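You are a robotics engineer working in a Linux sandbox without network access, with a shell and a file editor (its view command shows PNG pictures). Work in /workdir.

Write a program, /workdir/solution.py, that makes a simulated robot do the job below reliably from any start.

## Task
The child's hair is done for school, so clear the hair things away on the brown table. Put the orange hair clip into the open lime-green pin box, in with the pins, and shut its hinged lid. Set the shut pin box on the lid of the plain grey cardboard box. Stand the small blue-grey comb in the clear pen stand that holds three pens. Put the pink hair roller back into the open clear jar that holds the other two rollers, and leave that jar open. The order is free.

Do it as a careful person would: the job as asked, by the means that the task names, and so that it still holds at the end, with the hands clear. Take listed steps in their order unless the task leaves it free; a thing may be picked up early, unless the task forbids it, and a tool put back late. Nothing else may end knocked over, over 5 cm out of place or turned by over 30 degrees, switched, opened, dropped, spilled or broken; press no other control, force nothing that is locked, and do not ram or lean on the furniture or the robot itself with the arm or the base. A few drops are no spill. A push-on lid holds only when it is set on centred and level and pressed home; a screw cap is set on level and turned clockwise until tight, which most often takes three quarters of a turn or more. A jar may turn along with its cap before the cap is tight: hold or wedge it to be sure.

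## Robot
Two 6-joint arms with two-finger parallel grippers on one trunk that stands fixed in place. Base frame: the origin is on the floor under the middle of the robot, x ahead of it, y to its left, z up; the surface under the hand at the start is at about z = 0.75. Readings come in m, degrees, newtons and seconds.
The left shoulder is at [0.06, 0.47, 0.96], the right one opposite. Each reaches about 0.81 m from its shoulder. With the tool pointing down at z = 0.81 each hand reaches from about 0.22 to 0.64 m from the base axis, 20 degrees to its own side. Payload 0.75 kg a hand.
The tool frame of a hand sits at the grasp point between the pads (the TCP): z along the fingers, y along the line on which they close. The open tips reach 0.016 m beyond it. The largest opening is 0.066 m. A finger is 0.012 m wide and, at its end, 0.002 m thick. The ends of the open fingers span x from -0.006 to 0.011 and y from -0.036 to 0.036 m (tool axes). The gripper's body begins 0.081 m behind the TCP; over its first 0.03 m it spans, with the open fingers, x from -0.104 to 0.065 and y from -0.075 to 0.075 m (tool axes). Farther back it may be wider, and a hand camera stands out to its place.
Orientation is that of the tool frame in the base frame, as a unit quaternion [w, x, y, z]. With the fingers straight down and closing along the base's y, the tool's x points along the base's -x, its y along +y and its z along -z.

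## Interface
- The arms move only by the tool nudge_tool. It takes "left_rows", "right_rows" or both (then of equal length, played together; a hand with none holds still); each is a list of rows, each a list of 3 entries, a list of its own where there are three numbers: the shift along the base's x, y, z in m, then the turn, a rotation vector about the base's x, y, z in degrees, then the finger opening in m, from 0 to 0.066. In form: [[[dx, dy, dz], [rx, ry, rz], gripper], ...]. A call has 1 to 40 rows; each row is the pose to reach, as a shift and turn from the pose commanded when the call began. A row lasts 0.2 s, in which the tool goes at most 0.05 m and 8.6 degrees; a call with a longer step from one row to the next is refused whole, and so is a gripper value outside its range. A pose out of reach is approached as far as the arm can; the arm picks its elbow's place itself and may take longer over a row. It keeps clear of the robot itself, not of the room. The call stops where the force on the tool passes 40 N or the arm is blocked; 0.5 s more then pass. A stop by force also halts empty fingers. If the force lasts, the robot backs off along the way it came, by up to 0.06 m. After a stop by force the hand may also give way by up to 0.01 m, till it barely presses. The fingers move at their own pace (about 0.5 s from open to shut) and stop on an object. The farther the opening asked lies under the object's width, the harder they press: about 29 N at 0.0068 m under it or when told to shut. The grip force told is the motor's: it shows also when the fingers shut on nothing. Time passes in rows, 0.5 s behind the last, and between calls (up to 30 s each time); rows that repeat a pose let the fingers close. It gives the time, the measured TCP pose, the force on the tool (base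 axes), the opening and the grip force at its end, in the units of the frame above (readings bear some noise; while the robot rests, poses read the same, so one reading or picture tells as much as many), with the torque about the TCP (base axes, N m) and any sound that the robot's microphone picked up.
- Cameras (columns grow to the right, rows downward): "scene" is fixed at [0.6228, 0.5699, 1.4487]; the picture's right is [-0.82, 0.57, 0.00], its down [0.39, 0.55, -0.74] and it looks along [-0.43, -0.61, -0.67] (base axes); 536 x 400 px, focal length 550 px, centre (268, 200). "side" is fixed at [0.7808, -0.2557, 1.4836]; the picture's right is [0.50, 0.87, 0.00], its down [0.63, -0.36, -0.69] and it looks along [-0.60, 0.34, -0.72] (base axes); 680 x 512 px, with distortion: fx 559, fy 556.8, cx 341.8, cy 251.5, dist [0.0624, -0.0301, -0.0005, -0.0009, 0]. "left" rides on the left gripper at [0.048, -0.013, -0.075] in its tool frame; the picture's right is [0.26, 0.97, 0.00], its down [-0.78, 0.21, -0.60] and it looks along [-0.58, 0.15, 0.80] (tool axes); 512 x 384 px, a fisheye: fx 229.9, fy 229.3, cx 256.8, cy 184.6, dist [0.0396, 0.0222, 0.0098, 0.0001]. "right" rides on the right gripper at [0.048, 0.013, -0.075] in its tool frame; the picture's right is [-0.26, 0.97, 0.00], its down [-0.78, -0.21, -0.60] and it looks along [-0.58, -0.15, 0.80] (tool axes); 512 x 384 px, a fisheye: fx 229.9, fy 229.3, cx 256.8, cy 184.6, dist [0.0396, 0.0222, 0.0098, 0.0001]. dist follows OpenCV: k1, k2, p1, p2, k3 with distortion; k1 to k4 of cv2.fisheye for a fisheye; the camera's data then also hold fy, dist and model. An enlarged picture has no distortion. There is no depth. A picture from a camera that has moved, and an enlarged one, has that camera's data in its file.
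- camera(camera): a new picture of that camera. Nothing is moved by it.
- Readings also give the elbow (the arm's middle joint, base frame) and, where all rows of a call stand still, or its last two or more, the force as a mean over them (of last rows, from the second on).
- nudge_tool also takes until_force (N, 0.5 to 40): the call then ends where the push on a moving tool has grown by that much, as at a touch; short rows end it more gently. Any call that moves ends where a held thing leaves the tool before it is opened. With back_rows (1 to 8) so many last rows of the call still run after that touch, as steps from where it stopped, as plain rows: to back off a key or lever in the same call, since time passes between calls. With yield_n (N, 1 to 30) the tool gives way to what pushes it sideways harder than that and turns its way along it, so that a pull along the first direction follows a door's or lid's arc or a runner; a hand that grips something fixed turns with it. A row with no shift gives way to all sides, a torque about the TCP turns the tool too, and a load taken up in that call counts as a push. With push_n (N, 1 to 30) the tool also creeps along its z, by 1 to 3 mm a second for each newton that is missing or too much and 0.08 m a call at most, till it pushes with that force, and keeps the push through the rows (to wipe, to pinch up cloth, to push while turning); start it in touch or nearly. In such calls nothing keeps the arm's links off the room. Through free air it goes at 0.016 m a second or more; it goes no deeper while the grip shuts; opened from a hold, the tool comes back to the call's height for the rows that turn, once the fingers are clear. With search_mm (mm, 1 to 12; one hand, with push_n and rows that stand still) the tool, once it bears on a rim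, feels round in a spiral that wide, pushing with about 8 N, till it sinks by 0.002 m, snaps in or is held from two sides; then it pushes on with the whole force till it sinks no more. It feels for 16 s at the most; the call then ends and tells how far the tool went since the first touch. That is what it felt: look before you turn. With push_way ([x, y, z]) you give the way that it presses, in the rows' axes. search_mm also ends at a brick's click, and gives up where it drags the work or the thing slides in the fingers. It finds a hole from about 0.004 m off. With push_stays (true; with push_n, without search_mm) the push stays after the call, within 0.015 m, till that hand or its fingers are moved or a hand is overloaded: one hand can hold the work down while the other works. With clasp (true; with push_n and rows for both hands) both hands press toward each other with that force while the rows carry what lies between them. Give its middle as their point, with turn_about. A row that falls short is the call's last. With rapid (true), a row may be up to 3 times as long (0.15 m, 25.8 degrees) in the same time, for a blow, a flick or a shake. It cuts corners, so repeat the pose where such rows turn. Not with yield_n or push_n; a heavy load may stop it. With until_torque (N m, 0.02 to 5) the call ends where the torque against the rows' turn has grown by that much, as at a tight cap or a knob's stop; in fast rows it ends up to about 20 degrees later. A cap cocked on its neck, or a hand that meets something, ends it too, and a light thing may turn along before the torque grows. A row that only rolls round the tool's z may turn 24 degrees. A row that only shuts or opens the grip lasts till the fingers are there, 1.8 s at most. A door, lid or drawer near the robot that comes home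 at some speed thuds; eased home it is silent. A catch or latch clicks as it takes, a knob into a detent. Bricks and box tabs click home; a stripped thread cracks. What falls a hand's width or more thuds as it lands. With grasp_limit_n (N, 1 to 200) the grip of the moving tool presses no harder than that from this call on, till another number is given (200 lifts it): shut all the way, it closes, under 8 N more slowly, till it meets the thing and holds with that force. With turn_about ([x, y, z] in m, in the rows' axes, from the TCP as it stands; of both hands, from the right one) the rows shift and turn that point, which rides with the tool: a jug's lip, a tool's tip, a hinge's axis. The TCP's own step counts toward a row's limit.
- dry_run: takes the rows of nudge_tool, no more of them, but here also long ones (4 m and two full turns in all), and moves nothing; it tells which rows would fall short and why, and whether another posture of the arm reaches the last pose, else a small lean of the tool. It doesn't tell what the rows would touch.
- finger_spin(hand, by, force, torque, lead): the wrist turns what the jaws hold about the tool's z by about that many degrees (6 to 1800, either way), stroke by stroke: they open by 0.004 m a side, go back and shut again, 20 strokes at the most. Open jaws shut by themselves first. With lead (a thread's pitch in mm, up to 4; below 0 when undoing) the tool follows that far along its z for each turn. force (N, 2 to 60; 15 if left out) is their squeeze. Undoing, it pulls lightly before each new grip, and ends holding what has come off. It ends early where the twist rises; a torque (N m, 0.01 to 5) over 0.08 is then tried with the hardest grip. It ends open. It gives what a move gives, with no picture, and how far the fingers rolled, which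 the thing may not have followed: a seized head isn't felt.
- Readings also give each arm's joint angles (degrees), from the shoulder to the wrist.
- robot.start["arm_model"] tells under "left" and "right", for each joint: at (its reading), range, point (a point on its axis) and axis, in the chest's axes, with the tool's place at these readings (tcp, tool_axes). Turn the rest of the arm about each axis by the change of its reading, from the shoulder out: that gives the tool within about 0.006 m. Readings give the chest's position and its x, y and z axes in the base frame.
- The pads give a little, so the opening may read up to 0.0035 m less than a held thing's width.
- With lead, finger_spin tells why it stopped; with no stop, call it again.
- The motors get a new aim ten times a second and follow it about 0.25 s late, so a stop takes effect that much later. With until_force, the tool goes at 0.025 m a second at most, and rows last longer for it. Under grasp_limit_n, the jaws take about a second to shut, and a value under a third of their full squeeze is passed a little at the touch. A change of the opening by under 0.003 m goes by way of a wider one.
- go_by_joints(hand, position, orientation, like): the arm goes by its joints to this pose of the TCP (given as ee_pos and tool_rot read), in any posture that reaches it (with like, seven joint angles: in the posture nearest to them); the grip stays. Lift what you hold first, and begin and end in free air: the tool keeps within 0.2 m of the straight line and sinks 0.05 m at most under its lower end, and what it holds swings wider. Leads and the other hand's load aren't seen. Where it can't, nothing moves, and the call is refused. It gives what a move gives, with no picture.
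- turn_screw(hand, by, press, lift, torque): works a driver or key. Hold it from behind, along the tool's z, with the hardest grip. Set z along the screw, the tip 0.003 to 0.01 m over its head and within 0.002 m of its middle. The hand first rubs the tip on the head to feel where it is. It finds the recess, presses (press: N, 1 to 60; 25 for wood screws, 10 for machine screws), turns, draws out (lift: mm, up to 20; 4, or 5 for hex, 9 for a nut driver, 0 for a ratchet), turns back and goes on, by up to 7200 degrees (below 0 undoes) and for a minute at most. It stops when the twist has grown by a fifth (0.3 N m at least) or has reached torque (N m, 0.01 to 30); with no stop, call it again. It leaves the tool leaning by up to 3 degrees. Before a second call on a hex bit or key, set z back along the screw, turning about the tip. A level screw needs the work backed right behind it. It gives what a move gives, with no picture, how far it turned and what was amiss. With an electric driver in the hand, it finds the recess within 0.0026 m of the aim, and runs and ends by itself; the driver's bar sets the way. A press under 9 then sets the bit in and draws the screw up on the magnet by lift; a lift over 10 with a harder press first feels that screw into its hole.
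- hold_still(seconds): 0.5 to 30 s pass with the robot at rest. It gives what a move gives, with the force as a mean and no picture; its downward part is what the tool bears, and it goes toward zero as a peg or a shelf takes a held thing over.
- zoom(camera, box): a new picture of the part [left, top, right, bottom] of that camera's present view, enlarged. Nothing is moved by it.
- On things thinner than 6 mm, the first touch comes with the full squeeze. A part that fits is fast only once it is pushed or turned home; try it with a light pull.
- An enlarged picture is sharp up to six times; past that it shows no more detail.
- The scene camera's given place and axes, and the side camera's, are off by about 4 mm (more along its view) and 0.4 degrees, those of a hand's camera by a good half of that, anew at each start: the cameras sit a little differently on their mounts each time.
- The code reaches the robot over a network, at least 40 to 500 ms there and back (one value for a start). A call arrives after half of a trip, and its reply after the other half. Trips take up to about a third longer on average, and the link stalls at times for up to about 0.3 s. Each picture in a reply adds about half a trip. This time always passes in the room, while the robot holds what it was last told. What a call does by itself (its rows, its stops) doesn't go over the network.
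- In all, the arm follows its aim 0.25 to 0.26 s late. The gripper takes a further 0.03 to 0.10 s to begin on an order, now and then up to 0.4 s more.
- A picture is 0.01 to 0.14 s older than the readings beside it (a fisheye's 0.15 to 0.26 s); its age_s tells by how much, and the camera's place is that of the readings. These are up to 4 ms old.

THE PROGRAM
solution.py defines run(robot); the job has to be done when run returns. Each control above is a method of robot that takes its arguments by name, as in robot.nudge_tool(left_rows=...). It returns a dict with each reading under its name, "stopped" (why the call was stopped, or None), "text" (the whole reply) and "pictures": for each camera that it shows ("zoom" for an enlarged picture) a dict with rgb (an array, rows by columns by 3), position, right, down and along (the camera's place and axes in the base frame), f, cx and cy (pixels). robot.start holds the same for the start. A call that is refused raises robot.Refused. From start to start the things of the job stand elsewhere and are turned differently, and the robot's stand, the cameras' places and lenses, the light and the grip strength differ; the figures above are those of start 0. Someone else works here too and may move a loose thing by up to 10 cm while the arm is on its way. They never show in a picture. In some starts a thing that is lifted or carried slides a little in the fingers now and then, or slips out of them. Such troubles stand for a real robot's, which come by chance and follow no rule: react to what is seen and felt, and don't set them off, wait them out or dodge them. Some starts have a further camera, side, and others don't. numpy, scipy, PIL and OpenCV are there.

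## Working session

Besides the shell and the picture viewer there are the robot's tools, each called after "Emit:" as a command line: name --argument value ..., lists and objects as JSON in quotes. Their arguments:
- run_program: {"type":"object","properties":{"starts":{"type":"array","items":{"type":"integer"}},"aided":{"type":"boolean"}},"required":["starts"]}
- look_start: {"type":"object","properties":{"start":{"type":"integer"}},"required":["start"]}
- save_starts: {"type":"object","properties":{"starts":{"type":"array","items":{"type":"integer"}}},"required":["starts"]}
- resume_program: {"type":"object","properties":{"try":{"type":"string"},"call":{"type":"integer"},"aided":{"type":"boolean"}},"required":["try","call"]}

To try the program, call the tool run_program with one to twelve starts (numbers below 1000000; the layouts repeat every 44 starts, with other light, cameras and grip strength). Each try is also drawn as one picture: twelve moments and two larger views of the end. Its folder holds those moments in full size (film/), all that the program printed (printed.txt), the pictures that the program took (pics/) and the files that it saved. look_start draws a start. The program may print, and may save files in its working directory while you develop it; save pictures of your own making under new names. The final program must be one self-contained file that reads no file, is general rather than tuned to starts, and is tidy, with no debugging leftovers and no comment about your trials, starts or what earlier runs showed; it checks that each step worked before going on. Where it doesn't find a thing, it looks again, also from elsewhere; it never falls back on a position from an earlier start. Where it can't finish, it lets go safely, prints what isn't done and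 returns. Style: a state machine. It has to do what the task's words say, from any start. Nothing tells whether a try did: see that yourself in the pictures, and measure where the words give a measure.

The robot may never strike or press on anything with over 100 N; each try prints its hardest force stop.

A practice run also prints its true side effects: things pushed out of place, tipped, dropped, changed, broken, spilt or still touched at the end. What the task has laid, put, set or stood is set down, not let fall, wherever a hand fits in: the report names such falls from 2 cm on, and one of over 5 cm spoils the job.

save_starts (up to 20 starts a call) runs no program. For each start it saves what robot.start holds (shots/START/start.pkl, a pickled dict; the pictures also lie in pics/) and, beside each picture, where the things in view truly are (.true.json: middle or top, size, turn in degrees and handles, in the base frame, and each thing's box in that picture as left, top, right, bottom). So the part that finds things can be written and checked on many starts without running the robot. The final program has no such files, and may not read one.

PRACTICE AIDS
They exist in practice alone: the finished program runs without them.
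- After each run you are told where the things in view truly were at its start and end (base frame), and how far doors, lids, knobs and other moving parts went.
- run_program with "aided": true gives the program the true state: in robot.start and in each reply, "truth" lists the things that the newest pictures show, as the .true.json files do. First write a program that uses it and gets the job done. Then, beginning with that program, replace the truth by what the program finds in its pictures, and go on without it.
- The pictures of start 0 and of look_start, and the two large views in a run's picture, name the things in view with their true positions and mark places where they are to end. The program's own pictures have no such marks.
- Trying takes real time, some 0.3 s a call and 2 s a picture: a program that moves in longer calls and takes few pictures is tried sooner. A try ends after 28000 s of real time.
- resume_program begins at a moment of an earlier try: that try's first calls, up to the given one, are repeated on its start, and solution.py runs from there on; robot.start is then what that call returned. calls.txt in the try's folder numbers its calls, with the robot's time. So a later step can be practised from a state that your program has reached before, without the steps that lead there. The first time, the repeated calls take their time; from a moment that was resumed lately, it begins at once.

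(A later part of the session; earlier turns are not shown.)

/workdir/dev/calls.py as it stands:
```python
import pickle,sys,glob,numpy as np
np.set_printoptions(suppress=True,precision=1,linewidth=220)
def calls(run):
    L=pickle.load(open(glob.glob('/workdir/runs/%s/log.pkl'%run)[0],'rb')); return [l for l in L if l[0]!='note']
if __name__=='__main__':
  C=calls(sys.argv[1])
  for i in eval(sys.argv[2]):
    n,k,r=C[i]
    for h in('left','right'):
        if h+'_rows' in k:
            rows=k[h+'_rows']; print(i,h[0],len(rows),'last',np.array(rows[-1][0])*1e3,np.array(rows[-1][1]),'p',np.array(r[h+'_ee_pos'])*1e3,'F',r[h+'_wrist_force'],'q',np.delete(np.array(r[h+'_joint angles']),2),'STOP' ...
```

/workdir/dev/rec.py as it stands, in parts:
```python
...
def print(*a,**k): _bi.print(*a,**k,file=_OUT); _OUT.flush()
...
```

```bash
cd /workdir; cat src/70_scene.py
```

```text
# ---------------------------------------------------------------- what is known of the table

# The least quality at which a fit counts as the thing, in the order in which things are looked for.
CONVINCING = {"pin box": 0.25, "grey box": 0.25, "jar": 0.2, "stand": 0.2, "comb": 0.3, "clip": 0.3, "roller": 0.22}
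HOLDERS = {"roller": "jar", "comb": "stand", "clip": "pin box", "pin box": "grey box"}
ON_ITS_SIDE = Pose([0, 0, ROLLER_RADIUS], turn(1, np.pi / 2)) @ Pose([0, 0, -ROLLER_HEIGHT / 2])
PEN_CAPS = grid(*[np.arange(-0.05, 0.05, 0.003)] * 2, np.arange(0.09, 0.125, 0.008))
STAND_INSIDE = grid(*[np.arange(-0.03, 0.031, 0.003)] * 2, np.arange(0.02, 0.08, 0.006))
EVERYWHERE = np.array([0.42, 0.04]), np.array([0.25, 0.44])
NOTHING = Sighting(Pose(), 0.0, 0.0)


def best_of(sightings):
    return max(sightings, key=lambda seen: seen.quality, default=NOTHING)


def shape_of(name, pose):
    """The model to fit; an upright roller's side is in shade, so it is known by the ring that is on top."""
    if name == "roller" and upright(pose):
        return SHAPES["ring" if pose.R[2, 2] > 0 else "other ring"]
    return SHAPES[name]


def hints(name, views, table):
    """Where a clear holder may be, as middles and spans, going by the rollers or the orange pen cap in it."""
    if name == "jar":
        return [(seen.pose.p, 0.02) for seen in candidates(views, SHAPES["ring"], 4, *EVERYWHERE, TABLE + JAR_FLOOR)]
    if name != "stand":
        return []
    xs, ys = (np.arange(middle - span, middle + span, 0.003) for middle, span in zip(*EVERYWHERE))
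    levels = [strength(views, orangeness, grid(xs, ys, [TABLE + z]).reshape(len(xs), -1, 3))
              for z in np.arange(0.095, 0.125, 0.006)]
    caps = np.max([level - blur(level, 5) for level in levels], 0) * table.covers(grid(xs, ys), 0.02).reshape(len(xs), -1)
    return [(np.array([xs[i], ys[j]]), 0.035) for i, j in peaks(caps, 5, 20)]


def rings_in(views, jar):
    """The rollers that stand in the jar."""
    rough = candidates(views, SHAPES["ring"], 5, jar.p, 0.025, TABLE + JAR_FLOOR)
    fine = [fit(views, SHAPES["ring"], seen.pose, on_table(0.001, 0)) for seen in rough]
    rings = []
    for seen in sorted(fine, key=lambda seen: -seen.quality):
        if (seen.quality > 0.18 and norm(seen.pose.p - jar.p) < 0.025
                and all(norm(seen.pose.p - ring.p) > 0.018 for ring in rings)):
            rings.append(seen.pose)
    return rings


class Scene:
    """The job's things with what they hold, and the heights of everything else."""

    def __init__(self):
        self.table = TableMap()
        self.things, self.contents = {}, {}
        self.latched = False
        self.clutter = ROBOT_BODY

    def pose(self, name):
        if name not in self.things:
            raise Trouble(f"the {name} has not been found")
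        return self.things[name].pose

    def body(self, name, lid_swing=1.0):
        points = SHAPES[name].body(self.things[name].angle * lid_swing)
        return self.pose(name).apply(np.vstack([points, self.contents.get(name, points[:0])]))

    def points(self, *but):
        return np.vstack([self.clutter] + [self.body(name) for name in self.things if name not in but])

    def could_spill(self, name):
        return name == "pin box" and not self.latched

    def is_apart(self, name, sureness=0.0):
        """Tells whether the thing is seen away from its holder, with so many times the convincing quality."""
        return (name in self.things and self.things[name].quality >= sureness * CONVINCING[name]
                and norm((self.pose(name).p - self.pose(HOLDERS[name]).p)[:2]) > 0.04)

    def _vacant(self, name, pose):
        """Tells whether the thing could be there: on the table, and not in another thing's place."""
        return self.table.covers(pose.p[None, :2], 0)[0] and all(
            norm((pose.p - seen.pose.p)[:2]) > 0.8 * (SHAPES[name].girth + SHAPES[other].girth)
            for other, seen in self.things.items() if other != name)

    def _guesses(self, name, views, near, span, lying=False):
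        """Rough sightings of a thing, in each way that it may be turned."""
        form = name if name != "roller" else "lying roller" if lying else "ring"
        quarters = {"pin box": range(4), "clip": (0, 2)}.get(name, [0])
        angles = np.array([0, 35, 70, 100]) * RAD if self.could_spill(name) else [0.0]
        rough = [seen for seen in candidates(views, SHAPES[form], 6, near, span) if self._vacant(name, seen.pose)]
        return [Sighting(seen.pose @ standing(0, 0, quarter * np.pi / 2, 0) @ (ON_ITS_SIDE if lying else Pose()), angle, 0)
                for seen in rough[:4] if seen.quality > 0.6 * rough[0].quality for quarter in quarters for angle in angles]

    def refit(self, name, views, seen, spread=1.0):
        shape = shape_of(name, seen.pose)
        twist = 0 if shape.turns == 0 and upright(seen.pose) else 4 * RAD
        return fit(views, shape, seen.pose, on_table(0.003, twist) * spread, seen.angle, 0 if self.latched else 6 * RAD * spread)

    def _best_guess(self, name, views, guesses):
        """The best fit among the guesses; the jar must hold rollers and the stand pens."""
        found = [self.refit(name, views, guess, 1.5) for guess in guesses]
        if name == "jar":
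            found = [seen for seen in found if rings_in(views, seen.pose)]
        if name == "stand":
            found = [seen for seen in found if strength(views, orangeness, seen.pose.apply(PEN_CAPS)[None]).max() > 0.1]
        return best_of(found)

    def find(self, name, views, may_lie=False):
        """Looks for a thing anywhere within reach; tells whether it is there."""
        self.things.pop(name, None)
        self.latched &= name != "pin box"
        regions = [EVERYWHERE] + hints(name, views, self.table)
        for lying in (False, True)[:1 + may_lie]:
            guesses = [guess for region in regions for guess in self._guesses(name, views, *region, lying)]
            seen = self._best_guess(name, views, guesses)
            if seen.quality > CONVINCING[name]:
                self.things[name] = seen
                return True
        return False

    def follow(self, name, views):
        """Finds a thing again at or near its last place; tells whether it is there."""
        last = self.things[name]
        here = self.refit(name, views, last)
        away = [guess for guess in self._guesses(name, views, last.pose.p, 0.12, not upright(last.pose))
                if norm((guess.pose.p - here.pose.p)[:2]) > 0.005 or here.quality < 1.3 * CONVINCING[name] or name == "clip"]
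        there = self._best_guess(name, views, away)
        seen = there if there.quality > 1.15 * here.quality else here
        if seen.quality < CONVINCING[name] * (0.7 if seen is here else 1):
            return False
        step = 2 * np.pi / (SHAPES[name].turns or 360)
        back = step * np.round(wrap(last.pose.yaw - seen.pose.yaw) / step) if upright(seen.pose) else 0
        self.things[name] = seen._replace(pose=seen.pose @ standing(0, 0, back, 0))
        return True

    def confirm(self, name, view):
        """Tells whether the view plainly shows the thing in its place."""
        seen = self.refit(name, [view], self.things[name])
        if seen.quality < CONVINCING[name] or norm(seen.pose.p - self.pose(name).p) > 0.003:
            return False
        self.things[name] = seen
        return True

    def is_stowed(self, name, views):
        """Tells whether the thing is seen where it is to end."""
        holder = self.pose(HOLDERS[name])
        if name == "roller":
            return self.study_jar(views) > 2
        if name == "comb":
            return max(strength([view], deep_blue, holder.apply(STAND_INSIDE)[None]).mean() for view in views) > 0.03
        floor, tilt = (BOX_FLOOR, 8) if name == "clip" else (GREY_BOX_HEIGHT, 1)
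        rough = [seen.pose @ standing(0, 0, yaw, 0) for seen in candidates(views, SHAPES[name], 2, holder.p, 0.025, TABLE + floor)
                 for yaw in np.arange(0, 2 * np.pi, np.pi if name == "clip" else np.pi / 2)]
        seen = best_of(fit(views, SHAPES[name], pose, pivoting(pose, pose, [0.003, 0.003, 0.001], [tilt, tilt, 5]))
                       for pose in rough)
        if seen.quality < CONVINCING[name]:
            return False
        self.things[name], placed = seen, holder.inv() @ seen.pose
        if name == "clip":
            return (np.abs(placed.apply(SHAPES[name].solids[0])) < [0.0315, 0.028, 0.027]).all()
        return (np.abs(placed.p[:2]) < [0.025, 0.018]).all()

    def study_jar(self, views):
        """Notes where the rollers in the jar stand; gives their number."""
        jar = self.pose("jar")
        rings = rings_in(views, jar)
        if len(rings) >= 2:
            self.contents["jar"] = np.vstack([(jar.inv() @ ring).apply(SHAPES["roller"].body()) for ring in rings])
        return len(rings)

    def study_stand(self, views):
        """Notes which way round the stand's dividers are and how its pens lean."""
        turned = [self.pose("stand") @ standing(0, 0, quarter * np.pi / 2, 0) for quarter in range(4)]
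        stand = max(turned, key=lambda pose: fit(views, SHAPES["dividers"], pose, on_table(0.0006, 0.3 * RAD)).quality)
        pens = [np.linspace(foot, top, 30)[:, None] + circle(PEN_RADIUS, 0)[::3] for foot, top in find_pens(views, stand)]
        self.things["stand"] = self.things["stand"]._replace(pose=stand)
        self.contents["stand"] = np.vstack([SHAPES["dividers"].body(), np.reshape(pens, (-1, 3))])

    def stow(self, name):
        """Counts a thing among its holder's contents from now on."""
        if name in self.things:
            points = self.pose(HOLDERS[name]).inv().apply(self.body(name))
            self.contents[HOLDERS[name]] = np.vstack([points, self.contents.get(HOLDERS[name], points[:0])])
            del self.things[name]

    def map_clutter(self, views):
        """Whatever no picture sees bare wood through is taken as filled, from the table up."""
        xs, ys, zs = np.arange(0.18, 0.82, 0.004), np.arange(-0.44, 0.56, 0.004), np.arange(0.002, 0.14, 0.005)
        voxels = grid(xs, ys, TABLE + zs).reshape(len(xs), -1, 3)
        free = sum(view.sample(cv2.erode(np.float32(view.bare()), np.ones((2, 2))), voxels) > 0.98 for view in views)
        heights = 0.005 * np.cumprod(free.reshape(len(xs), len(ys), -1) == 0, 2).sum(2)
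        cells = grid(xs, ys)
        known = cKDTree(np.vstack([[0, 0, 0]] + [self.body(name) for name in self.things])[:, :2]).query(cells)[0] < 0.014
        known = binary_fill_holes(known.reshape(heights.shape))
        heights *= ~known & self.table.covers(cells, 0.02).reshape(heights.shape)
        heights = heights[:len(xs) // 2 * 2, :len(ys) // 2 * 2].reshape(len(xs) // 2, 2, -1, 2).max((1, 3)).ravel()
        tops = np.c_[grid(xs[1::2] - 0.002, ys[1::2] - 0.002), heights]
        columns = np.vstack([tops - depth * UP for depth in np.arange(0, 0.14, 0.04)])
        self.clutter = np.vstack([ROBOT_BODY, columns[columns[:, 2] > 0.001] + TABLE * UP])

    def free_spots(self, name):
        """Poses on the bare table with room for the thing, and a cost for each that falls with the room."""
        spots = grid(np.arange(0.22, 0.6, 0.02), np.arange(-0.3, 0.4, 0.02))
        radius = norm(SHAPES[name].points[:, :2]).max()
        gaps = cKDTree(self.points(name)[:, :2]).query(spots)[0] - radius
        good = (gaps > 0.012) & self.table.covers(spots, radius + 0.035)
        index, yaw = grid(np.flatnonzero(good), np.arange(12) * np.pi / 6).T
        return standing(*spots[index.astype(int)].T, yaw), 3 * np.clip(1 - gaps[index.astype(int)] / 0.07, 0, 1) ** 2
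```

```bash
cd /workdir; sed -n 1,290p src/80_job.py
```

```text
# ---------------------------------------------------------------- the job

# Each step with the step that must be done before it, and its words.
STEPS = {"roller": (None, "put the roller into the jar"), "comb": (None, "stand the comb in the pen stand"),
         "clip": (None, "put the clip into the pin box"), "lid": ("clip", "shut the pin box"),
         "pin box": ("lid", "set the pin box on the grey box")}

# Where the left hand looks over the table from, as x, y and heading, in turn for each survey; the right one mirrors it.
LOOKOUTS = ([(0.28, 0.08, -15), (0.51, 0.28, -90), (0.4, 0.24, -105)], [(0.4, 0.12, -45), (0.48, 0.2, -90), (0.28, 0.28, -105)])
PARKED = (0.28, 0.47, 0)
EASY, MOST_TRIES, MOST_TROUBLES = 8.0, 14, 16
# An open lid swings back by this factor, and no harm done, if a finger brushes it.
LID_GIVE = 1.08

# What is in the hand: the opening that holds it, and where in the hand its model fits the pictures.
Held = namedtuple("Held", "opening look")


def lookout(arm, x, y, heading):
    side = np.sign(arm.shoulder[1])
    return Pose([x, side * y, 1.0], turn(2, side * heading * RAD) @ DOWNWARD)


class Job:
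    """The state machine: each state is a method that gives the next state."""

    def __init__(self, robot):
        self.robot, self.scene = robot, Scene()
        self.arms = [Arm(robot, name) for name in ("left", "right")]
        self.done, self.tries = set(), Counter()
        self.step = self.name = self.holder = self.plan = self.held = None
        self.eye, self.calibrated = View(robot.start["pictures"]["scene"]).pose, False
        self.scene.table.add(self.fixed_view(robot.start["pictures"]["scene"]))

    # Looking.

    def picture(self, camera):
        return self.robot.camera(camera=camera)["pictures"][camera]

    def fixed_view(self, picture):
        view = View(picture).at(self.eye)
        for arm in self.arms:
            arm.hide_in(view)
        self.hide_load(view)
        return view

    def hide_load(self, view):
        if self.held:
            view.hide(self.arm.pose.apply((self.load()[:, None] + grid(*[[-0.002, 0.002]] * 3)).reshape(-1, 3)))

    def look(self):
        view = View(self.picture(self.arm.name))
        view.located = self.arm.locate(view, self.scene.table)
        return view

    def tour(self, spots):
        """Looks down on the table from these spots and adds the pictures that match to its map; gives those."""
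        self.arm.open()
        views = []
        for spot in spots:
            self.travel(lookout(self.arm, *spot))
            view = self.look()
            if view.located:
                self.scene.table.add(view)
                views.append(view)
        if not views:
            raise Trouble(f"the {self.arm.name} hand's pictures don't match the table")
        return views

    def calibrate(self, overview, tours):
        """Fits all pictures at once to each other and to their cameras' readings, which makes the map true to scale."""
        views, along = [overview, *itertools.chain(*tours.values())], np.r_[overview.pose.R[:, 2], 0, 0, 0]
        expected, spreads = [overview.pose], [pose_spread(0.004, 0.4) + 0.005 ** 2 * np.outer(along, along)]
        guesses = {arm: arm.unlearn(own) for arm, own in tours.items()}
        for arm, (poses, H, noise) in guesses.items():
            expected += poses
            spreads.append(H @ arm.error_cov @ H.T + noise)
        self.scene.table.adjust(views, expected, block_diag(*spreads))
        for arm, (poses, H, noise) in guesses.items():
            miss = np.concatenate([pose.step_to(view.pose) for pose, view in zip(poses, tours[arm])])
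            arm.errors, arm.error_cov = kalman(arm.errors, arm.error_cov, H, miss, noise)
        self.eye, self.calibrated, self.scene.table = overview.pose, True, TableMap()
        for view in views:
            self.scene.table.add(view)

    def inspect(self, name):
        """Close views of a thing from two sides."""
        target, points = self.scene.pose(name).p * [1, 1, 0] + self.scene.body(name)[:, 2].max() * UP, self.scene.points()
        choices = {arm: [vantage(arm, target, 0.075, heading * RAD, points) for heading in (-60, 60)] for arm in self.arms}
        self.use(min(self.arms, key=lambda arm: sum(c for c, _ in choices[arm]) - 0.5 * (arm is self.arm)))
        views = []
        for cost, hand in sorted(choices[self.arm], key=lambda c: norm(self.arm.joints_for(c[1]) - self.arm.q)):
            if np.isfinite(cost):
                self.travel(hand)
                self.arm.open()
                views.append(self.look())
        if not views:
            raise Trouble(f"no hand can look at the {name}")
        return views

    def peek(self, name, view):
        """Steps aside to where the fingers and their load hide least of the thing, and looks from there."""
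        arm, body = self.arm, self.scene.body(name)[None]
        shifts = grid(*[np.arange(-0.09, 0.1, 0.03)] * 2, [0.01, 0.04])
        hands = arm.pose.shifted(shifts)
        shown = np.array([view.at(hand @ arm.lens_pose()).sample(view.cue(View.shown), body).mean() for hand in hands])
        joints = arm.joints_for(hands)
        able = (arm.slack(joints) > 0) & (clearance(hands, arm.opening, self.load(), self.obstacles()) > 0.015)
        if able.any():
            self.travel(hands[np.where(able, shown - 1.5 * norm(shifts) - 0.2 * strain(joints), -np.inf).argmax()])
        view = self.look()
        self.hide_load(view)
        return view

    def has_moved(self, name, view):
        """Finds a thing again in this view, with the scene camera's help if need be; tells whether it was moved."""
        before = self.scene.pose(name)
        if not (self.scene.follow(name, [view]) or self.scene.follow(name, [view, self.fixed_view(self.picture("scene"))])):
            raise Trouble(f"the {name} is no longer where it was")
        step = before.step_to(self.scene.pose(name))
        return norm(step[:3]) > 0.005 or norm(step[3:]) > 6 * RAD

    def sight_load(self, view, spread):
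        """Where in the hand the picture shows the load, if it may have slid by so much between the pads."""
        hand = self.arm.pose
        thing = hand @ self.held.look
        shape = shape_of(self.name, thing)
        modes = pivoting(thing, hand, [0.002, 0.0004, 0.002], [1, 4 if shape.solids else 1, 1]) * spread
        seen = fit([view], shape, thing, modes, self.scene.things[self.name].angle)
        return seen._replace(pose=hand.inv() @ seen.pose)

    def check_hold(self, view):
        """Makes sure that the thing is still held, and tells whether it sits as it did; if not, notes how it sits now."""
        if abs(self.arm.opening - self.held.opening) > 0.004 or self.arm.opening < 0.001:
            raise Trouble(f"the {self.name} has slipped")
        steady, *slid = (self.sight_load(view, spread) for spread in (0.15, 1, 3))
        seen = best_of(slid)
        if seen.quality < max(1.3 * steady.quality, steady.quality + 0.08, CONVINCING[self.name]):
            return True
        self.plan = self.plan._replace(grasp=self.plan.grasp @ self.held.look @ seen.pose.inv())
        self.held = self.held._replace(look=seen.pose)
        return False

    # Moving.

    def load(self):
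        """Points on what the hand carries, in its frame."""
        if not self.held:
            return np.zeros((1, 3))
        return self.plan.grasp.inv().apply(SHAPES[self.name].body(self.scene.things[self.name].angle)[::3])

    def obstacles(self):
        return self.scene.points(self.name if self.held else None)

    def travel(self, hand):
        self.arm.follow(route(self.arm, hand, self.load(), self.obstacles(), (3.5 if self.held else 5.5) * RAD))

    def park(self):
        if norm(self.arm.pose.p - lookout(self.arm, *PARKED).p) > 0.04:
            self.travel(lookout(self.arm, *PARKED))

    def use(self, arm):
        if arm is not self.arm:
            self.park()
            self.arm = arm

    def lower(self, hand, rise, until_touch=False):
        """Comes in along the rise in ever shorter moves, and backs out if something is in the way."""
        distance = (self.arm.pose.p - hand.p) @ unit(rise)
        for left in (0.08, 0.06, 0.04, 0.024, 0.012, 0.004, 0)[:-1 if until_touch else None]:
            if left < distance - 0.007:
                goal = hand.shifted(left * unit(rise))
                self.arm.move(goal, 0.006)
                if (self.arm.pose.p - goal.p) @ unit(rise) > 0.008:
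                    self.arm.move(hand.shifted(rise))
                    raise Trouble("something is in the hand's way")
        if until_touch and not self.arm.touch_down(hand.shifted(0.004 * UP), 0.022):
            raise Trouble("nothing is felt under the hand")
        if not until_touch and self.arm.pose.p[2] > hand.p[2] + 0.0025:
            self.arm.move(hand, touching=True)

    def pass_rim(self):
        """Takes the roller past the jar's rim nearer the middle, and only then over to its spot."""
        inwards = 0.6 * (self.scene.pose("jar").p - self.plan.place.p) * [1, 1, 0]
        self.arm.move(self.above_place().shifted(inwards))
        self.arm.move(self.above_place().shifted(inwards - 0.028 * UP), 0.006)
        self.arm.move(self.above_place().shifted(-0.035 * UP), 0.004, within=0.0015)

    def let_go(self, play, rise):
        """Opens the fingers by the play and draws back along the rise."""
        self.arm.ease()
        pose = self.arm.pose @ self.plan.grasp.inv()
        if not self.holder:
            pose = standing(*pose.apply(SHAPES[self.name].solids[0]).mean(0)[:2], self.plan.place.yaw)
        self.scene.things[self.name] = self.scene.things[self.name]._replace(pose=pose)
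        width, self.held = self.held.opening, None
        self.arm.release(width + 0.001 + play, unit(rise))
        self.arm.move(self.arm.pose.shifted(0.5 * rise), 0.004)
        self.arm.move(self.arm.pose.shifted(0.6 * rise))

    # Planning.

    def places(self, name):
        pose, points = self.scene.pose(HOLDERS[name]), self.scene.points(name)
        if name == "roller":
            return places_in_jar(pose, points)
        if name == "comb":
            return places_in_stand(pose, points)
        if name == "clip":
            return places_in_box(pose, self.scene.pose(name), points)
        return places_on_grey_box(pose)

    def stopovers(self, name, arms, hands, costs):
        """Places on the table that these hand poses reach, the cheaper the easier it is to go on from there."""
        poses, own = self.scene.free_spots(name)
        own = own + 2 * norm(poses.p - self.scene.pose(name).p)
        onward, points = grasps_of(name, Sighting(standing(0, 0), 0.0, 1.0)), self.scene.points(name)
        placing = [placing_costs(arm, onward, self.places(name), points).min(1) for arm in self.arms]
        ahead = cost_by_pose(self.arms, onward.hands, onward.costs + np.array(placing), poses)
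        turns = ROLLER_TURNS if name == "roller" else Pose()[None]
        reach = np.min([cost_by_pose(arms, hands, costs, poses @ either_way_up) for either_way_up in turns[:2]], 0)
        best = np.argsort(own + np.minimum(ahead, 20) + reach)[:24]
        ahead = [min((picking_costs(arm, onward, poses[i], points) + cost).min() for arm, cost in zip(self.arms, placing))
                 for i in best]
        if self.scene.could_spill(name):
            ahead = np.add(ahead, [self.plan_lid(poses[i]).cost + self.hindrance(poses[i]) for i in best])
        return varied(poses[best].shifted(0.0005 * UP), own[best] + np.minimum(ahead, 100), RISE, 0.009, turns)

    def plan_carrying(self, name, direct=True):
        """The best way to carry a thing: straight to its holder, or else over the table first; also gives that holder."""
        pose, others = self.scene.pose(name), self.scene.points(name)
        grasps, around = grasps_of(name, self.scene.things[name]), np.vstack([others, self.scene.body(name, LID_GIVE)])
        terms = around, others, self.scene.could_spill(name)
        plan = best_plan(self.arms, grasps, pose, self.places(name), *terms) if direct else NO_PLAN
        if plan.cost > EASY:
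            picking = [picking_costs(arm, grasps, pose, around) for arm in self.arms]
            stop = best_plan(self.arms, grasps, pose, self.stopovers(name, self.arms, grasps.hands, picking), *terms)
            if stop.cost + 3 < min(plan.cost, 100):
                return stop._replace(cost=stop.cost + 3), None
            if np.isinf(picking).all() and name != "roller" and not self.scene.could_spill(name):
                shifts = grid(*[np.arange(-0.08, 0.081, 0.02)] * 2, [0])
                shifts = shifts[self.scene.table.covers((pose.p + shifts)[:, :2], 0.04)]
                drag = plan_dragging(self.arms, name, self.scene.things[name], shifts, others)
                return drag._replace(cost=drag.cost + 2 * EASY), None
        return plan, HOLDERS[name]

    def plan_lid(self, pose):
        return plan_shutting(self.arms, self.scene.things["pin box"]._replace(pose=pose), self.scene.points("pin box", "clip"))

    def least_picking_cost(self, name, seen, points):
        return min(picking_costs(arm, grasps_of(name, seen), seen.pose, points).min() for arm in self.arms)

    def hindrance(self, box):
        """How much harder the clip is to take with the open pin box at this pose."""
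        if "clip" not in self.scene.things:
            return 0.0
        others = self.scene.points("pin box", "clip")
        crowded = np.vstack([others, box.apply(SHAPES["pin box"].body(self.scene.things["pin box"].angle))])
        free, hindered = (min(self.least_picking_cost("clip", self.scene.things["clip"], p), 100) for p in (others, crowded))
        return hindered - free

    def plan_step(self, step):
        """Gives the thing to handle next for this step, the plan, and the holder that it goes to."""
        if step in ("roller", "comb", "pin box"):
            return step, *self.plan_carrying(step)
        box, others = self.scene.pose("pin box"), self.scene.points("pin box", "clip", "roller")
        shutting = self.plan_lid(box)
        choice = ("pin box", shutting, None) if step == "lid" else ("clip", *self.plan_carrying("clip"))
        hardest = max(choice[1].cost, shutting.cost, self.least_picking_cost("pin box", Sighting(box, 0.0, 1.0), others))
        if hardest < (np.inf if self.tries[step] else EASY) or self.tries["open box"] > 2:
            return choice
        nearer = ("pin box", *self.plan_carrying("pin box", direct=False))
        return nearer if nearer[1].cost < hardest + 2 else choice

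    def plan_placing(self):
        """Chooses the place anew for the grip as it is, on the table if the holder is out of reach; gives the play there."""
        arm, grasp, hands = self.arm, self.plan.grasp, self.plan.grasp[None]
        grasps = Grasps(hands, np.zeros(1), None, np.array([self.held.opening + 0.001]))
        while True:
            places = self.places(self.name) if self.holder else self.stopovers(self.name, [arm], hands, [np.zeros(1)])
            joints = arm.joints_for(places.poses @ grasp)
            swing = np.abs(joints - arm.joints_for(self.plan.place @ grasp)).max(-1)
            costs = placing_costs(arm, grasps, places, self.obstacles())[0] + np.minimum(swing, 1.5)
            if self.scene.could_spill(self.name):
                costs += sway_cost(arm, arm.q, joints, grasp)
            if np.isfinite(costs).any():
                self.plan = self.plan._replace(place=places.poses[costs.argmin()], rise=places.rises[costs.argmin()])
```

```bash
cd /workdir; sed -n 290,527p src/80_job.py
```

```text
                self.plan = self.plan._replace(place=places.poses[costs.argmin()], rise=places.rises[costs.argmin()])
                return places.play
            if not self.holder:
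                raise Trouble(f"there is no place to set the {self.name} down")
            self.holder = None

    def above_place(self):
        return (self.plan.place @ self.plan.grasp).shifted(self.plan.rise)

    # The states.

    def survey(self):
        """Looks over the whole table, from other places each time, and finds the things."""
        scene = self.scene
        self.tries["survey"] += 1
        for self.arm in sorted(self.arms, key=lambda arm: arm is not self.arm):
            self.park()
        overview, tours = self.fixed_view(self.picture("scene")), {}
        scene.table.add(overview)
        for self.arm in self.arms[::-1]:
            tours[self.arm] = self.tour(LOOKOUTS[(self.tries["survey"] - 1) % len(LOOKOUTS)] + [PARKED])
        if not self.calibrated:
            self.calibrate(overview, tours)
        views = [overview, *itertools.chain(*tours.values())]
        for name in CONVINCING:
            if name not in self.done and not (name in scene.things and scene.follow(name, views)):
                scene.contents.pop(name, None)
                scene.find(name, views, may_lie=name == "roller" and (self.tries[name] > 0 or self.tries["survey"] > 2))
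        if "pin box" in scene.things and scene.things["pin box"].angle > AJAR:
            self.done.discard("lid")
        scene.map_clutter(views)
        if "stand" in scene.things and "stand" not in scene.contents:
            scene.study_stand(views)
            close = self.inspect("stand")
            scene.follow("stand", views + close)
            scene.study_stand(views + close)
        if "jar" in scene.things and "roller" not in self.done and scene.study_jar(views) != 2:
            scene.study_jar(self.inspect("jar"))
        for name, holder in HOLDERS.items():
            if self.tries[name] and name not in self.done and holder in scene.things and not scene.is_apart(name, 1.4):
                self.check_stowed(name)
        return self.choose

    def choose(self):
        """Takes the first open step that is easy, or else the least hard."""
        steps = [step for step, (before, _) in STEPS.items()
                 if step not in self.done and before in self.done | {None} and self.tries[step] < MOST_TRIES]
        choices = []
        for step in steps:
            needed = {"pin box"} if step == "lid" else {step, HOLDERS[step]}
            if needed <= set(self.scene.things):
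                choices.append((step, *self.plan_step(step)))
                if choices[-1][2].cost < 2 * EASY:
                    break
        choices = [choice for choice in choices if np.isfinite(choice[2].cost)]
        if not choices:
            if steps:
                raise Trouble("no way is seen to " + " or to ".join(STEPS[step][1] for step in steps))
            return self.finish
        self.step, self.name, self.plan, self.holder = min(choices, key=lambda choice: choice[2].cost)
        self.tries[self.step] += 1
        self.use(self.plan.arm)
        return getattr(self, self.plan.state)

    def pick(self):
        """Comes down on the thing, looking twice on the way, and takes it."""
        arm, name, scene, plan = self.arm, self.name, self.scene, self.plan

        def hand():
            return scene.pose(name) @ plan.grasp

        above = hand().shifted(RISE)
        hovers = above.shifted(np.array([-above.R[:, 2], UP, 0.5 * UP, 0 * UP]) * STAND_OFF)
        joints = arm.joints_for(hovers)
        able = ((arm.slack(joints) > 0) & (np.abs(joints - joints[-1]).max(-1) < 1)
                & (hand_gap(hovers, FULLY_OPEN, scene.points()) > 0.012))
        arm.grip(FULLY_OPEN if able.any() else plan.opening)
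        self.travel(hovers[able.argmax() if able.any() else -1])
        if self.has_moved(name, self.look()):
            return self.choose
        arm.grip(plan.opening)
        arm.move(hand().shifted(RISE + 0.015 * UP))
        arm.move(hand().shifted(RISE), 0.006)
        if self.has_moved(name, self.look()):
            arm.follow(arm.raised(arm.q, 0.03))
            return self.choose
        if name == "pin box":
            arm.move(hand().shifted((TABLE + SHUT_HEIGHT + 0.004 - hand().p[2]) * UP), 0.004, within=0.0012)
        flat = scene.body(name)[:, 2].max() < TABLE + 0.01
        self.lower(hand(), RISE, until_touch=flat)
        if arm.pose.p[2] > hand().p[2] + 0.006:
            raise Trouble(f"the fingers don't get down to the {name}")
        if flat:
            arm.ease()
        width = arm.take()
        if not max(0.6 * plan.width - 0.002, 0.0008) < width < plan.width + 0.005:
            arm.grip(plan.opening)
            raise Trouble(f"the fingers did not close on the {name}")
        view = self.look()
        seen = scene.refit(name, [view], scene.things[name], 0.6)
        if seen.quality > CONVINCING[name]:
            scene.things[name] = seen
        self.plan = self.plan._replace(grasp=scene.pose(name).inv() @ arm.pose)
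        self.held = Held(width, self.plan.grasp.inv())
        self.held = self.held._replace(look=self.sight_load(view, 1).pose)
        self.tries["holding"] = 0
        self.tries["open box"] += scene.could_spill(name)
        arm.move(arm.pose.shifted(RISE), 0.006)
        return self.deliver

    def deliver(self):
        """Carries the thing above its place, looks until all is as planned, lowers it and lets go."""
        arm, scene, grasp, just_seen = self.arm, self.scene, self.plan.grasp, False
        self.check_hold(self.look())
        if not self.tries["holding"] and norm(self.plan.grasp.p - grasp.p) > 0.012:
            return self.set_down
        play = self.plan_placing()
        for _ in range(8):
            if norm(arm.pose.step_to(self.above_place()) * [1, 1, 1, 0.1, 0.1, 0.1]) > 0.02:
                self.travel(self.above_place().shifted(0.012 * UP))
            arm.move(self.above_place(), 0.006)
            view = self.look()
            steady = self.check_hold(view)
            self.hide_load(view)
            if self.holder and not scene.confirm(self.holder, view) and not just_seen:
                view, steady = self.peek(self.holder, view), False
                just_seen = not self.has_moved(self.holder, view)
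                if self.holder == "jar":
                    scene.study_jar([view])
            if self.holder or not steady:
                play = self.plan_placing()
            if steady and norm(arm.pose.step_to(self.above_place()) * [1, 1, 0.5, 0.05, 0.05, 0.05]) < 0.005:
                break
        else:
            raise Trouble(f"the {self.name} can't be lined up with its place")
        if self.holder == "jar":
            self.pass_rim()
        self.lower(self.plan.place @ self.plan.grasp, self.plan.rise, until_touch=self.holder in (None, "grey box"))
        self.let_go(play, self.plan.rise)
        return self.verify

    def shut(self):
        """Swings the lid over with the closed fingertips, so slowly that the box stays put, and presses it home."""
        arm = self.arm
        arm.open()
        self.travel(self.plan.place.shifted(2 * RISE))
        if self.has_moved("pin box", self.look()):
            return self.choose
        box = self.scene.things["pin box"]
        sweep = Pose(box.pose.apply(lid_sweep(box.angle)), self.plan.place.R)
        arm.grip(0.002)
        self.lower(sweep[0], 2 * RISE)
        arm.clicked = False
        arm.follow(arm.joints_for(sweep[1:-4]))
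        for depth in (-0.002, 0.003, 0.007, 0.012, 0.018):
            if not arm.clicked:
                arm.move(sweep[-1].shifted(-depth * UP), 0.003, touching=True)
        arm.move(sweep[-1].shifted(RISE))
        self.scene.things["pin box"] = box._replace(angle=0.0)
        return self.verify

    def drag(self):
        """Presses lightly on a thing that no grasp reaches, and slides it to where one does."""
        arm, scene, plan = self.arm, self.scene, self.plan
        arm.grip(0.002)
        self.travel((scene.pose(self.name) @ plan.grasp).shifted(plan.rise))
        if self.has_moved(self.name, self.look()):
            return self.choose
        self.lower(scene.pose(self.name) @ plan.grasp, plan.rise, until_touch=True)
        way = np.linspace(0, plan.place.p - scene.pose(self.name).p, 25)
        arm.follow(arm.joints_for(arm.pose.shifted(way - 0.002 * UP)), touching=True)
        arm.move(arm.pose.shifted(plan.rise), 0.006)
        scene.things[self.name] = scene.things[self.name]._replace(pose=plan.place)
        return self.verify

    def check_stowed(self, name):
        views = self.inspect(HOLDERS[name])
        if name != "pin box":
            self.scene.follow(HOLDERS[name], views)
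        if self.scene.is_stowed(name, views):
            self.done.add(name)
            self.scene.stow(name)
        elif name in ("roller", "comb") and not self.scene.is_apart(name):
            self.scene.things.pop(name, None)
        return name in self.done

    def verify(self):
        """Looks whether the thing just handled is as it should be."""
        if self.holder:
            if not self.check_stowed(self.name):
                raise Trouble(f"the {self.name} is not seen in its place")
        elif not self.scene.follow(self.name, self.inspect(self.name)):
            raise Trouble(f"the {self.name} is not where it was left")
        elif self.plan.state == "shut" and self.scene.things["pin box"].angle < AJAR:
            self.scene.latched = self.plan.arm.clicked or self.tries["lid"] > 2
            if self.scene.latched:
                self.scene.things["pin box"] = self.scene.things["pin box"]._replace(angle=0.0)
                self.done.add("lid")
        return self.choose

    def recover(self):
        """With a load, tries its holder once more and then the table; with none, starts again from a fresh look."""
        self.tries["trouble"] += 1
        if self.held and self.arm.grip(0) < max(0.4 * self.held.opening, 0.001):
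            self.held = None
        if not self.held:
            self.arm.follow(self.arm.raised(self.arm.q, 0.04))
            return self.survey if self.tries["trouble"] < MOST_TROUBLES else self.finish
        self.tries["holding"] += 1
        self.held = self.held._replace(opening=self.arm.opening)
        if self.tries["holding"] > 1:
            self.holder = None
        return self.deliver if self.tries["holding"] < 4 else self.set_down

    def set_down(self):
        """For a load that hangs by a thread or has nowhere to go: lowers it straight down until it rests on something."""
        try:
            self.arm.touch_down(self.arm.pose, self.arm.pose.p[2] - TABLE + 0.01)
        finally:
            self.let_go(0.009, RISE)
        return self.survey

    def finish(self):
        self.park()


def run(robot):
    job = Job(robot)
    state = job.survey
    while state and job.tries["trouble"] < 2 * MOST_TROUBLES:
        try:
            state = state()
        except (Trouble, robot.Refused, ValueError, cv2.error) as trouble:
            print(f"Trouble: {trouble}")
            state = job.recover
    for step, (_, words) in STEPS.items():
        if step not in job.done:
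            print(f"Not done: {words}")
```

```bash
cd /workdir/dev; ls /workdir/runs/050_start66 /workdir/runs/050_start129; python3 rep.py 050_start66; python3 rep.py 050_start129; cat tt.py; cat build.py
```

```text
/workdir/runs/050_start129:
calls.txt
film
film.png
log.pkl
out.txt
pics
printed.txt
snap0_survey.pkl
snap103_verify.pkl
snap109_choose.pkl
snap111_pick.pkl
snap128_deliver.pkl
snap145_verify.pkl
snap151_choose.pkl
snap152_pick.pkl
snap169_deliver.pkl
snap180_verify.pkl
snap186_choose.pkl
snap186_shut.pkl
snap199_verify.pkl
snap205_choose.pkl
snap205_pick.pkl
snap219_deliver.pkl
snap234_verify.pkl
snap239_choose.pkl
snap240_pick.pkl
snap258_deliver.pkl
snap25_choose.pkl
snap25_pick.pkl
snap277_verify.pkl
snap282_choose.pkl
snap282_finish.pkl
snap40_deliver.pkl
snap58_verify.pkl
snap64_choose.pkl
snap64_pick.pkl
snap81_deliver.pkl
snap85_recover.pkl
snap86_deliver.pkl
snap87_recover.pkl
snap88_deliver.pkl
solution.py
table0.pkl
table1.pkl

/workdir/runs/050_start66:
calls.txt
film
film.png
log.pkl
out.txt
pics
printed.txt
snap0_survey.pkl
snap100_choose.pkl
snap101_pick.pkl
snap117_deliver.pkl
snap129_verify.pkl
snap135_choose.pkl
snap135_shut.pkl
snap147_verify.pkl
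snap153_choose.pkl
snap153_pick.pkl
snap172_deliver.pkl
snap173_recover.pkl
snap176_survey.pkl
snap195_choose.pkl
snap195_pick.pkl
snap209_deliver.pkl
snap211_recover.pkl
snap213_survey.pkl
snap232_choose.pkl
snap232_pick.pkl
snap248_deliver.pkl
snap24_choose.pkl
snap24_pick.pkl
snap265_verify.pkl
snap270_choose.pkl
snap270_finish.pkl
snap38_deliver.pkl
snap54_verify.pkl
snap60_choose.pkl
snap60_pick.pkl
snap77_deliver.pkl
snap94_verify.pkl
solution.py
table0.pkl
table1.pkl
table2.pkl
table3.pkl
##### 050_start66
  roller>jar l5.3 | comb>stand l3.5
      hold #82 SLID 28.0 q 0.35 0.46 0.41 [-0.8 0.2 5.1] 0.2°
  clip>pin r6.8 | pin box>lid r0.4 | pin box>grey r7.5
      Trouble: the pin box has slipped
      !! stopped 174 stopped in row 1 (right hand): the held thing left the tool; the commanded e126
      follow pin box #195 [-7. -2.5] -0.0° q0.47 lid 0.0
      pin box (370,-133) -153° q0.47 | grey box (539,38) -0° q0.49 | jar (400,99) 0° q0.54 | stand (421,228) -0° q0.45
  pin box>grey r7.7
      !! stopped 211 stopped in row 12 (right hand): the held thing left the tool; the commanded e100
      Trouble: the right arm stopped: stopped in row 12 (right hand): the held thing left the tool; the commanded pose is now the measured one
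      follow pin box #232 [37.1 27.6] -5.6° q0.48 lid 0.0
      pin box (411,-106) -157° q0.48 | grey box (539,38) -0° q0.48 | jar (400,99) 0° q0.54 | stand (421,228) 0° q0.44
  pin box>grey r5.2
      real 450 s, cpu 60 s, calls 272 looks 67 76F 78
##### 050_start129
  roller>jar l5.2 | comb>stand l3.3
      Trouble: the left arm finds no clear way
      Trouble: the left arm finds no clear way
  comb>stand r5.0
      hold #133 SLID 28.3 q 0.30 0.52 0.49 [-2. -0.4 3.2] 7.5°
  clip>pin r3.0 | pin box>lid r0.8
      follow pin box #205 [-4.3 2.3] 0.2° q0.52 lid 0.6
  pin box> r8.8 | pin box>grey l4.7
      real 476 s, cpu 63 s, calls 284 looks 80 82
# truth of named things over calls: tt.py RUN 'range' name...
from calls import *
C=calls(sys.argv[1])
for i in eval(sys.argv[2]):
    n,k,r=C[i]; h='left' if 'left_rows' in k else 'right' if 'right_rows' in k else None
    print(i,n[:3],*([np.array(r[h+'_ee_pos'])*1e3,'%.1f'%(r[h+'_opening']*1e3),np.array(r[h+'_wrist_force']).round()] if h else []),' '.join('%s%s t%d'%(t['name'].split()[-1],(np.array(t['centre'])*1e3).astype(int).tolist(),t.get('tilt',0)) for t in r.get('truth') or [] if t['name'] in sys.argv[3:]).replace(' ',''),list(r['pictures']) if i==eval(sys.argv[2])[0] else '')
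import glob,sys
# usage: build.py [extra dev files...]   -> /workdir/solution.py ; with no extras gives the clean program
parts=[open(f).read() for f in sorted(glob.glob('/workdir/src/[0-9]*.py'))]
core=''.join(parts).rstrip()+'\n'
open('/workdir/dev/core.py','w').write(core)
extra=''.join('\n\n'+open('/workdir/dev/'+f).read() for f in sys.argv[1:])
open('/workdir/solution.py','w').write(core+extra)
```

```bash
cd /workdir/dev; cat /workdir/runs/050_start66/out.txt | tail -70; cat calls.py
```

```text
  confirm pin box True [-0.5 -0.4] q0.40
  placing pin box (375,-131,15) tilt 12 az -59 cam up rel [ 0.  0. 12.] 0.0s
  lowered #125 err [-1.9 -0.7 -2.2] 0.4°
== verify clip call 129
  follow pin box #135  [-0.   0.6] -1.1° q0.52 lid 101.6
  stowed clip True [0.8 2.9 4.6] q0.68
== choose clip call 135
  plan lid pin box -> None right 0.4 (400,-187,54) tilt 30 az 115 cam up
== shut pin box call 135
  follow pin box #137  [0.7 0.2] -0.1° q0.49 lid 101.7
  lowered #143 err [ 0.8  0.1 -0.6] 0.2°
   ~~ 146 heard click
== verify pin box call 147
  follow pin box #153  [-1.3  0.4] 0.1° q0.54 lid 1.0
== choose pin box call 153
  plan pin box pin box -> grey box right 7.5 (355,-139,14) tilt 40 az 25 cam dn => (522,28,77) tilt 40 az 29 cam dn
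== pick pin box call 153
  follow pin box #156  [2.2 1.4] 0.4° q0.44 lid 0.0
  follow pin box #160  [ 0.3 -0.3] -0.1° q0.35 lid 0.0
  lowered #168 err [ 0.2 -0.3 -0.2] 0.1°
  grip #170 58.8 z 14.0 18.0 
== deliver pin box call 172
Trouble: the pin box has slipped
== recover pin box call 173
   !! stopped 174 stopped in row 1 (right hand): the held thing left the tool; the commanded  e126
== survey pin box call 176
  follow pin box #195  [-7.  -2.5] -0.0° q0.47 lid 0.0
  follow grey box #195  [-0.6 -0.2] 0.1° q0.49 
  follow jar #195  [ 0.2 -0.2] 0.0° q0.54 
  follow stand #195  [-0.1  0.7] 0.0° q0.45 
   pin box (370,-133) -153° q0.47 | grey box (539,38) -0° q0.49 | jar (400,99) 0° q0.54 | stand (421,228) -0° q0.45
== choose pin box call 195
  plan pin box pin box -> grey box right 7.7 (352,-142,14) tilt 40 az 27 cam dn => (522,28,77) tilt 40 az 30 cam dn
== pick pin box call 195
  follow pin box #198  [0.5 0. ] 1.1° q0.43 lid 0.0
  follow pin box #202  [ 0.6 -0.1] -0.1° q0.36 lid 0.0
  lowered #205 err [0.3 0.1 0.3] 0.1°
  grip #207 59.1 z 14.6 17.9 
== deliver pin box call 209
  hold #210  59.1 q 0.38 0.38 0.38 [ 0.4  0.  -0.8] 0.2°
  placing grey box (521,28,77) tilt 40 az 28 cam dn rel [ 0.  0. 63.] 0.0s
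   !! stopped 211 stopped in row 12 (right hand): the held thing left the tool; the commanded e100
Trouble: the right arm stopped: stopped in row 12 (right hand): the held thing left the tool; the commanded pose is now the measured one
== recover pin box call 211
== survey pin box call 213
  follow pin box #232  [37.1 27.6] -5.6° q0.48 lid 0.0
  follow grey box #232  [-0.1  0.1] 0.3° q0.48 
  follow jar #232  [-0.2 -0.4] 0.0° q0.54 
  follow stand #232  [ 0.3 -0.4] 0.3° q0.44 
   pin box (411,-106) -157° q0.48 | grey box (539,38) -0° q0.48 | jar (400,99) 0° q0.54 | stand (421,228) 0° q0.44
== choose pin box call 232
  plan pin box pin box -> grey box right 5.2 (393,-114,15) tilt 45 az 23 cam up => (520,32,78) tilt 45 az 15 cam up
== pick pin box call 232
  follow pin box #236  [-0.6 -0.1] -0.4° q0.47 lid 0.0
  follow pin box #240  [-0.3 -0.2] 0.4° q0.46 lid 0.0
  lowered #244 err [ 0.5 -0.1  0.6] 0.1°
  grip #246 59.2 z 15.6 18.1 
== deliver pin box call 248
  hold #249  59.2 q 0.48 0.48 0.48 [-0.3 -0.2  0.1] 1.0°
  placing grey box (522,34,79) tilt 45 az 15 cam up rel [ 0.  0. 63.] 0.0s
  hold #252  59.2 q 0.44 0.48 0.48 [-0.4 -0.4  0.9] -2.8°
  confirm grey box True [ 0.8 -0.9] q0.38
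  placing grey box (523,33,79) tilt 45 az 15 cam up rel [ 0.  0. 63.] 0.0s
  touch #261 True z 78.4 F 9.4
  lowered #261 err [ 2.1  2.6 -0.2] 1.2°
== verify pin box call 265
  stowed pin box True [ 4.7  4.6 62.7] q0.46
== choose pin box call 270
== finish pin box call 270
real 450 s, cpu 60 s, calls 272
import pickle,sys,glob,numpy as np
np.set_printoptions(suppress=True,precision=1,linewidth=220)
def calls(run):
    L=pickle.load(open(glob.glob('/workdir/runs/%s/log.pkl'%run)[0],'rb')); return [l for l in L if l[0]!='note']
if __name__=='__main__':
  C=calls(sys.argv[1])
  for i in eval(sys.argv[2]):
    n,k,r=C[i]
    for h in('left','right'):
        if h+'_rows' in k:
            rows=k[h+'_rows']; print(i,h[0],len(rows),'last',np.array(rows[-1][0])*1e3,np.array(rows[-1][1]),'p',np.array(r[h+'_ee_pos'])*1e3,'F',r[h+'_wrist_force'],'q',np.delete(np.array(r[h+'_joint angles']),2),'STOP' if r['stopped'] else '')
```

```bash
cd /workdir/dev; python3 tt.py 050_start66 'range(166,178)' 'pin box' ; python3 tt.py 050_start66 'range(205,220)' 'pin box'; python3 - <<'E'
from calls import *
C=calls('050_start66')
last=None
for i,(n,k,r) in enumerate(C):
    t=[t for t in r.get('truth') or [] if 'hair pin' in t['name']]
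    if t:
        s=[(int(x.get('tilt',0))) for x in t]
        if s!=last: print(i,n,s)
        last=s
E
cat /workdir/runs/050_start66/printed.txt | tail -20
```

```text
166 nud [ 344.4 -130.8  786. ] 65.6 [1. 1. 5.] box[375,-129,760]t0 []
167 nud [ 346.4 -129.   782.8] 65.6 [-5. -8.  6.] box[375,-129,760]t0 
168 nud [ 346.4 -129.5  778.5] 65.6 [1. 3. 6.] box[375,-129,760]t0 
169 nud [ 346.7 -129.9  778.4] 59.7 [1. 1. 7.] box[375,-129,760]t0 
170 nud [ 346.8 -130.1  778.3] 58.8 [-2.  1.  4.] box[375,-129,760]t0 
171 cam box[375,-129,760]t0 
172 nud [ 349.8 -130.7  813. ] 47.9 [ 7. 10. -9.] box[370,-132,760]t0 
173 cam box[370,-132,760]t0 
174 nud [ 349.3 -130.9  813. ] 9.9 [ 0. -1.  1.] box[370,-132,760]t0 
175 nud [ 349.4 -130.5  813.2] 0.0 [-0. -0. -2.] box[370,-132,760]t0 
176 nud [ 351.1 -130.9  853.9] 0.0 [ 2. -1. -8.] box[370,-132,760]t0 
177 nud [ 286.1 -468.7 1015.9] 0.0 [ 2.  1. -9.] box[370,-132,760]t0 
205 nud [ 342.3 -134.4  778.5] 66.1 [-5. -6.  7.] box[370,-132,760]t0 []
206 nud [ 343.8 -134.8  778.5] 59.9 [-6. -7.  5.] box[371,-133,760]t0 
207 nud [ 343.9 -134.6  778.5] 59.1 [-5. -6.  5.] box[372,-133,760]t0 
208 cam box[372,-133,760]t0 
209 nud [ 345.5 -134.4  811. ] 59.1 [  5.   8. -10.] box[372,-132,793]t0 
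210 cam box[372,-132,793]t0 
211 nud [442.6 -67.4 837.5] 23.5 [ 8. 10. -5.] box[411,-105,760]t0 
212 nud [441.1 -67.2 836.2] 0.0 [ 5.  6. -5.] box[411,-105,760]t0 
213 nud [440.  -66.9 882.6] 0.0 [ 2.  0. -8.] box[411,-105,760]t0 
214 nud [ 283.8 -469.6 1019.9] 0.0 [12.  2.  2.] box[411,-105,760]t0 
215 cam box[411,-105,760]t0 
216 nud [ 283.2 -469.2 1020. ] 65.8 [ 7.  1. -0.] box[411,-105,760]t0 
217 nud [ 286.8  -73.9 1005.2] 65.8 [ -8. -16.  -6.] box[411,-105,760]t0 
218 cam box[411,-105,760]t0 
219 nud [ 511.9 -274.7 1015.5] 65.8 [-16.  -6.  -5.] box[411,-105,760]t0 
0 start [0, 0, 0]
7 camera [0, 0]
8 nudge_tool [0, 0, 0]
10 nudge_tool [0]
12 nudge_tool [0, 0]
18 nudge_tool [0]
26 nudge_tool [0, 0, 0]
40 nudge_tool [0]
103 nudge_tool [0, 0, 0]
127 nudge_tool [1, 0, 0]
128 nudge_tool [0, 0, 0]
172 nudge_tool [167, 0, 180]
177 nudge_tool [180]
180 nudge_tool [167, 0, 180]
182 nudge_tool [180, 0, 167]
186 nudge_tool [180]
188 nudge_tool [167]
194 nudge_tool [180]
197 nudge_tool [180, 167, 0]
200 nudge_tool [167, 0, 180]
203 nudge_tool [0, 167, 180]
204 nudge_tool [0, 180, 167]
209 nudge_tool [0, 180, 166]
210 camera [0, 180, 167]
211 nudge_tool [0, 180, 180]
217 nudge_tool [180, 0, 180]
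220 camera [180, 0]
221 nudge_tool [180, 0, 180]
225 nudge_tool [180, 0]
235 nudge_tool [0, 180, 180]
248 nudge_tool [1, 179, 179]
250 nudge_tool [3, 177, 177]
257 nudge_tool [2, 178, 178]
258 nudge_tool [0, 180, 180]
261 nudge_tool [1, 179, 179]
263 nudge_tool [0, 180, 180]
266 nudge_tool [180, 0, 180]
```

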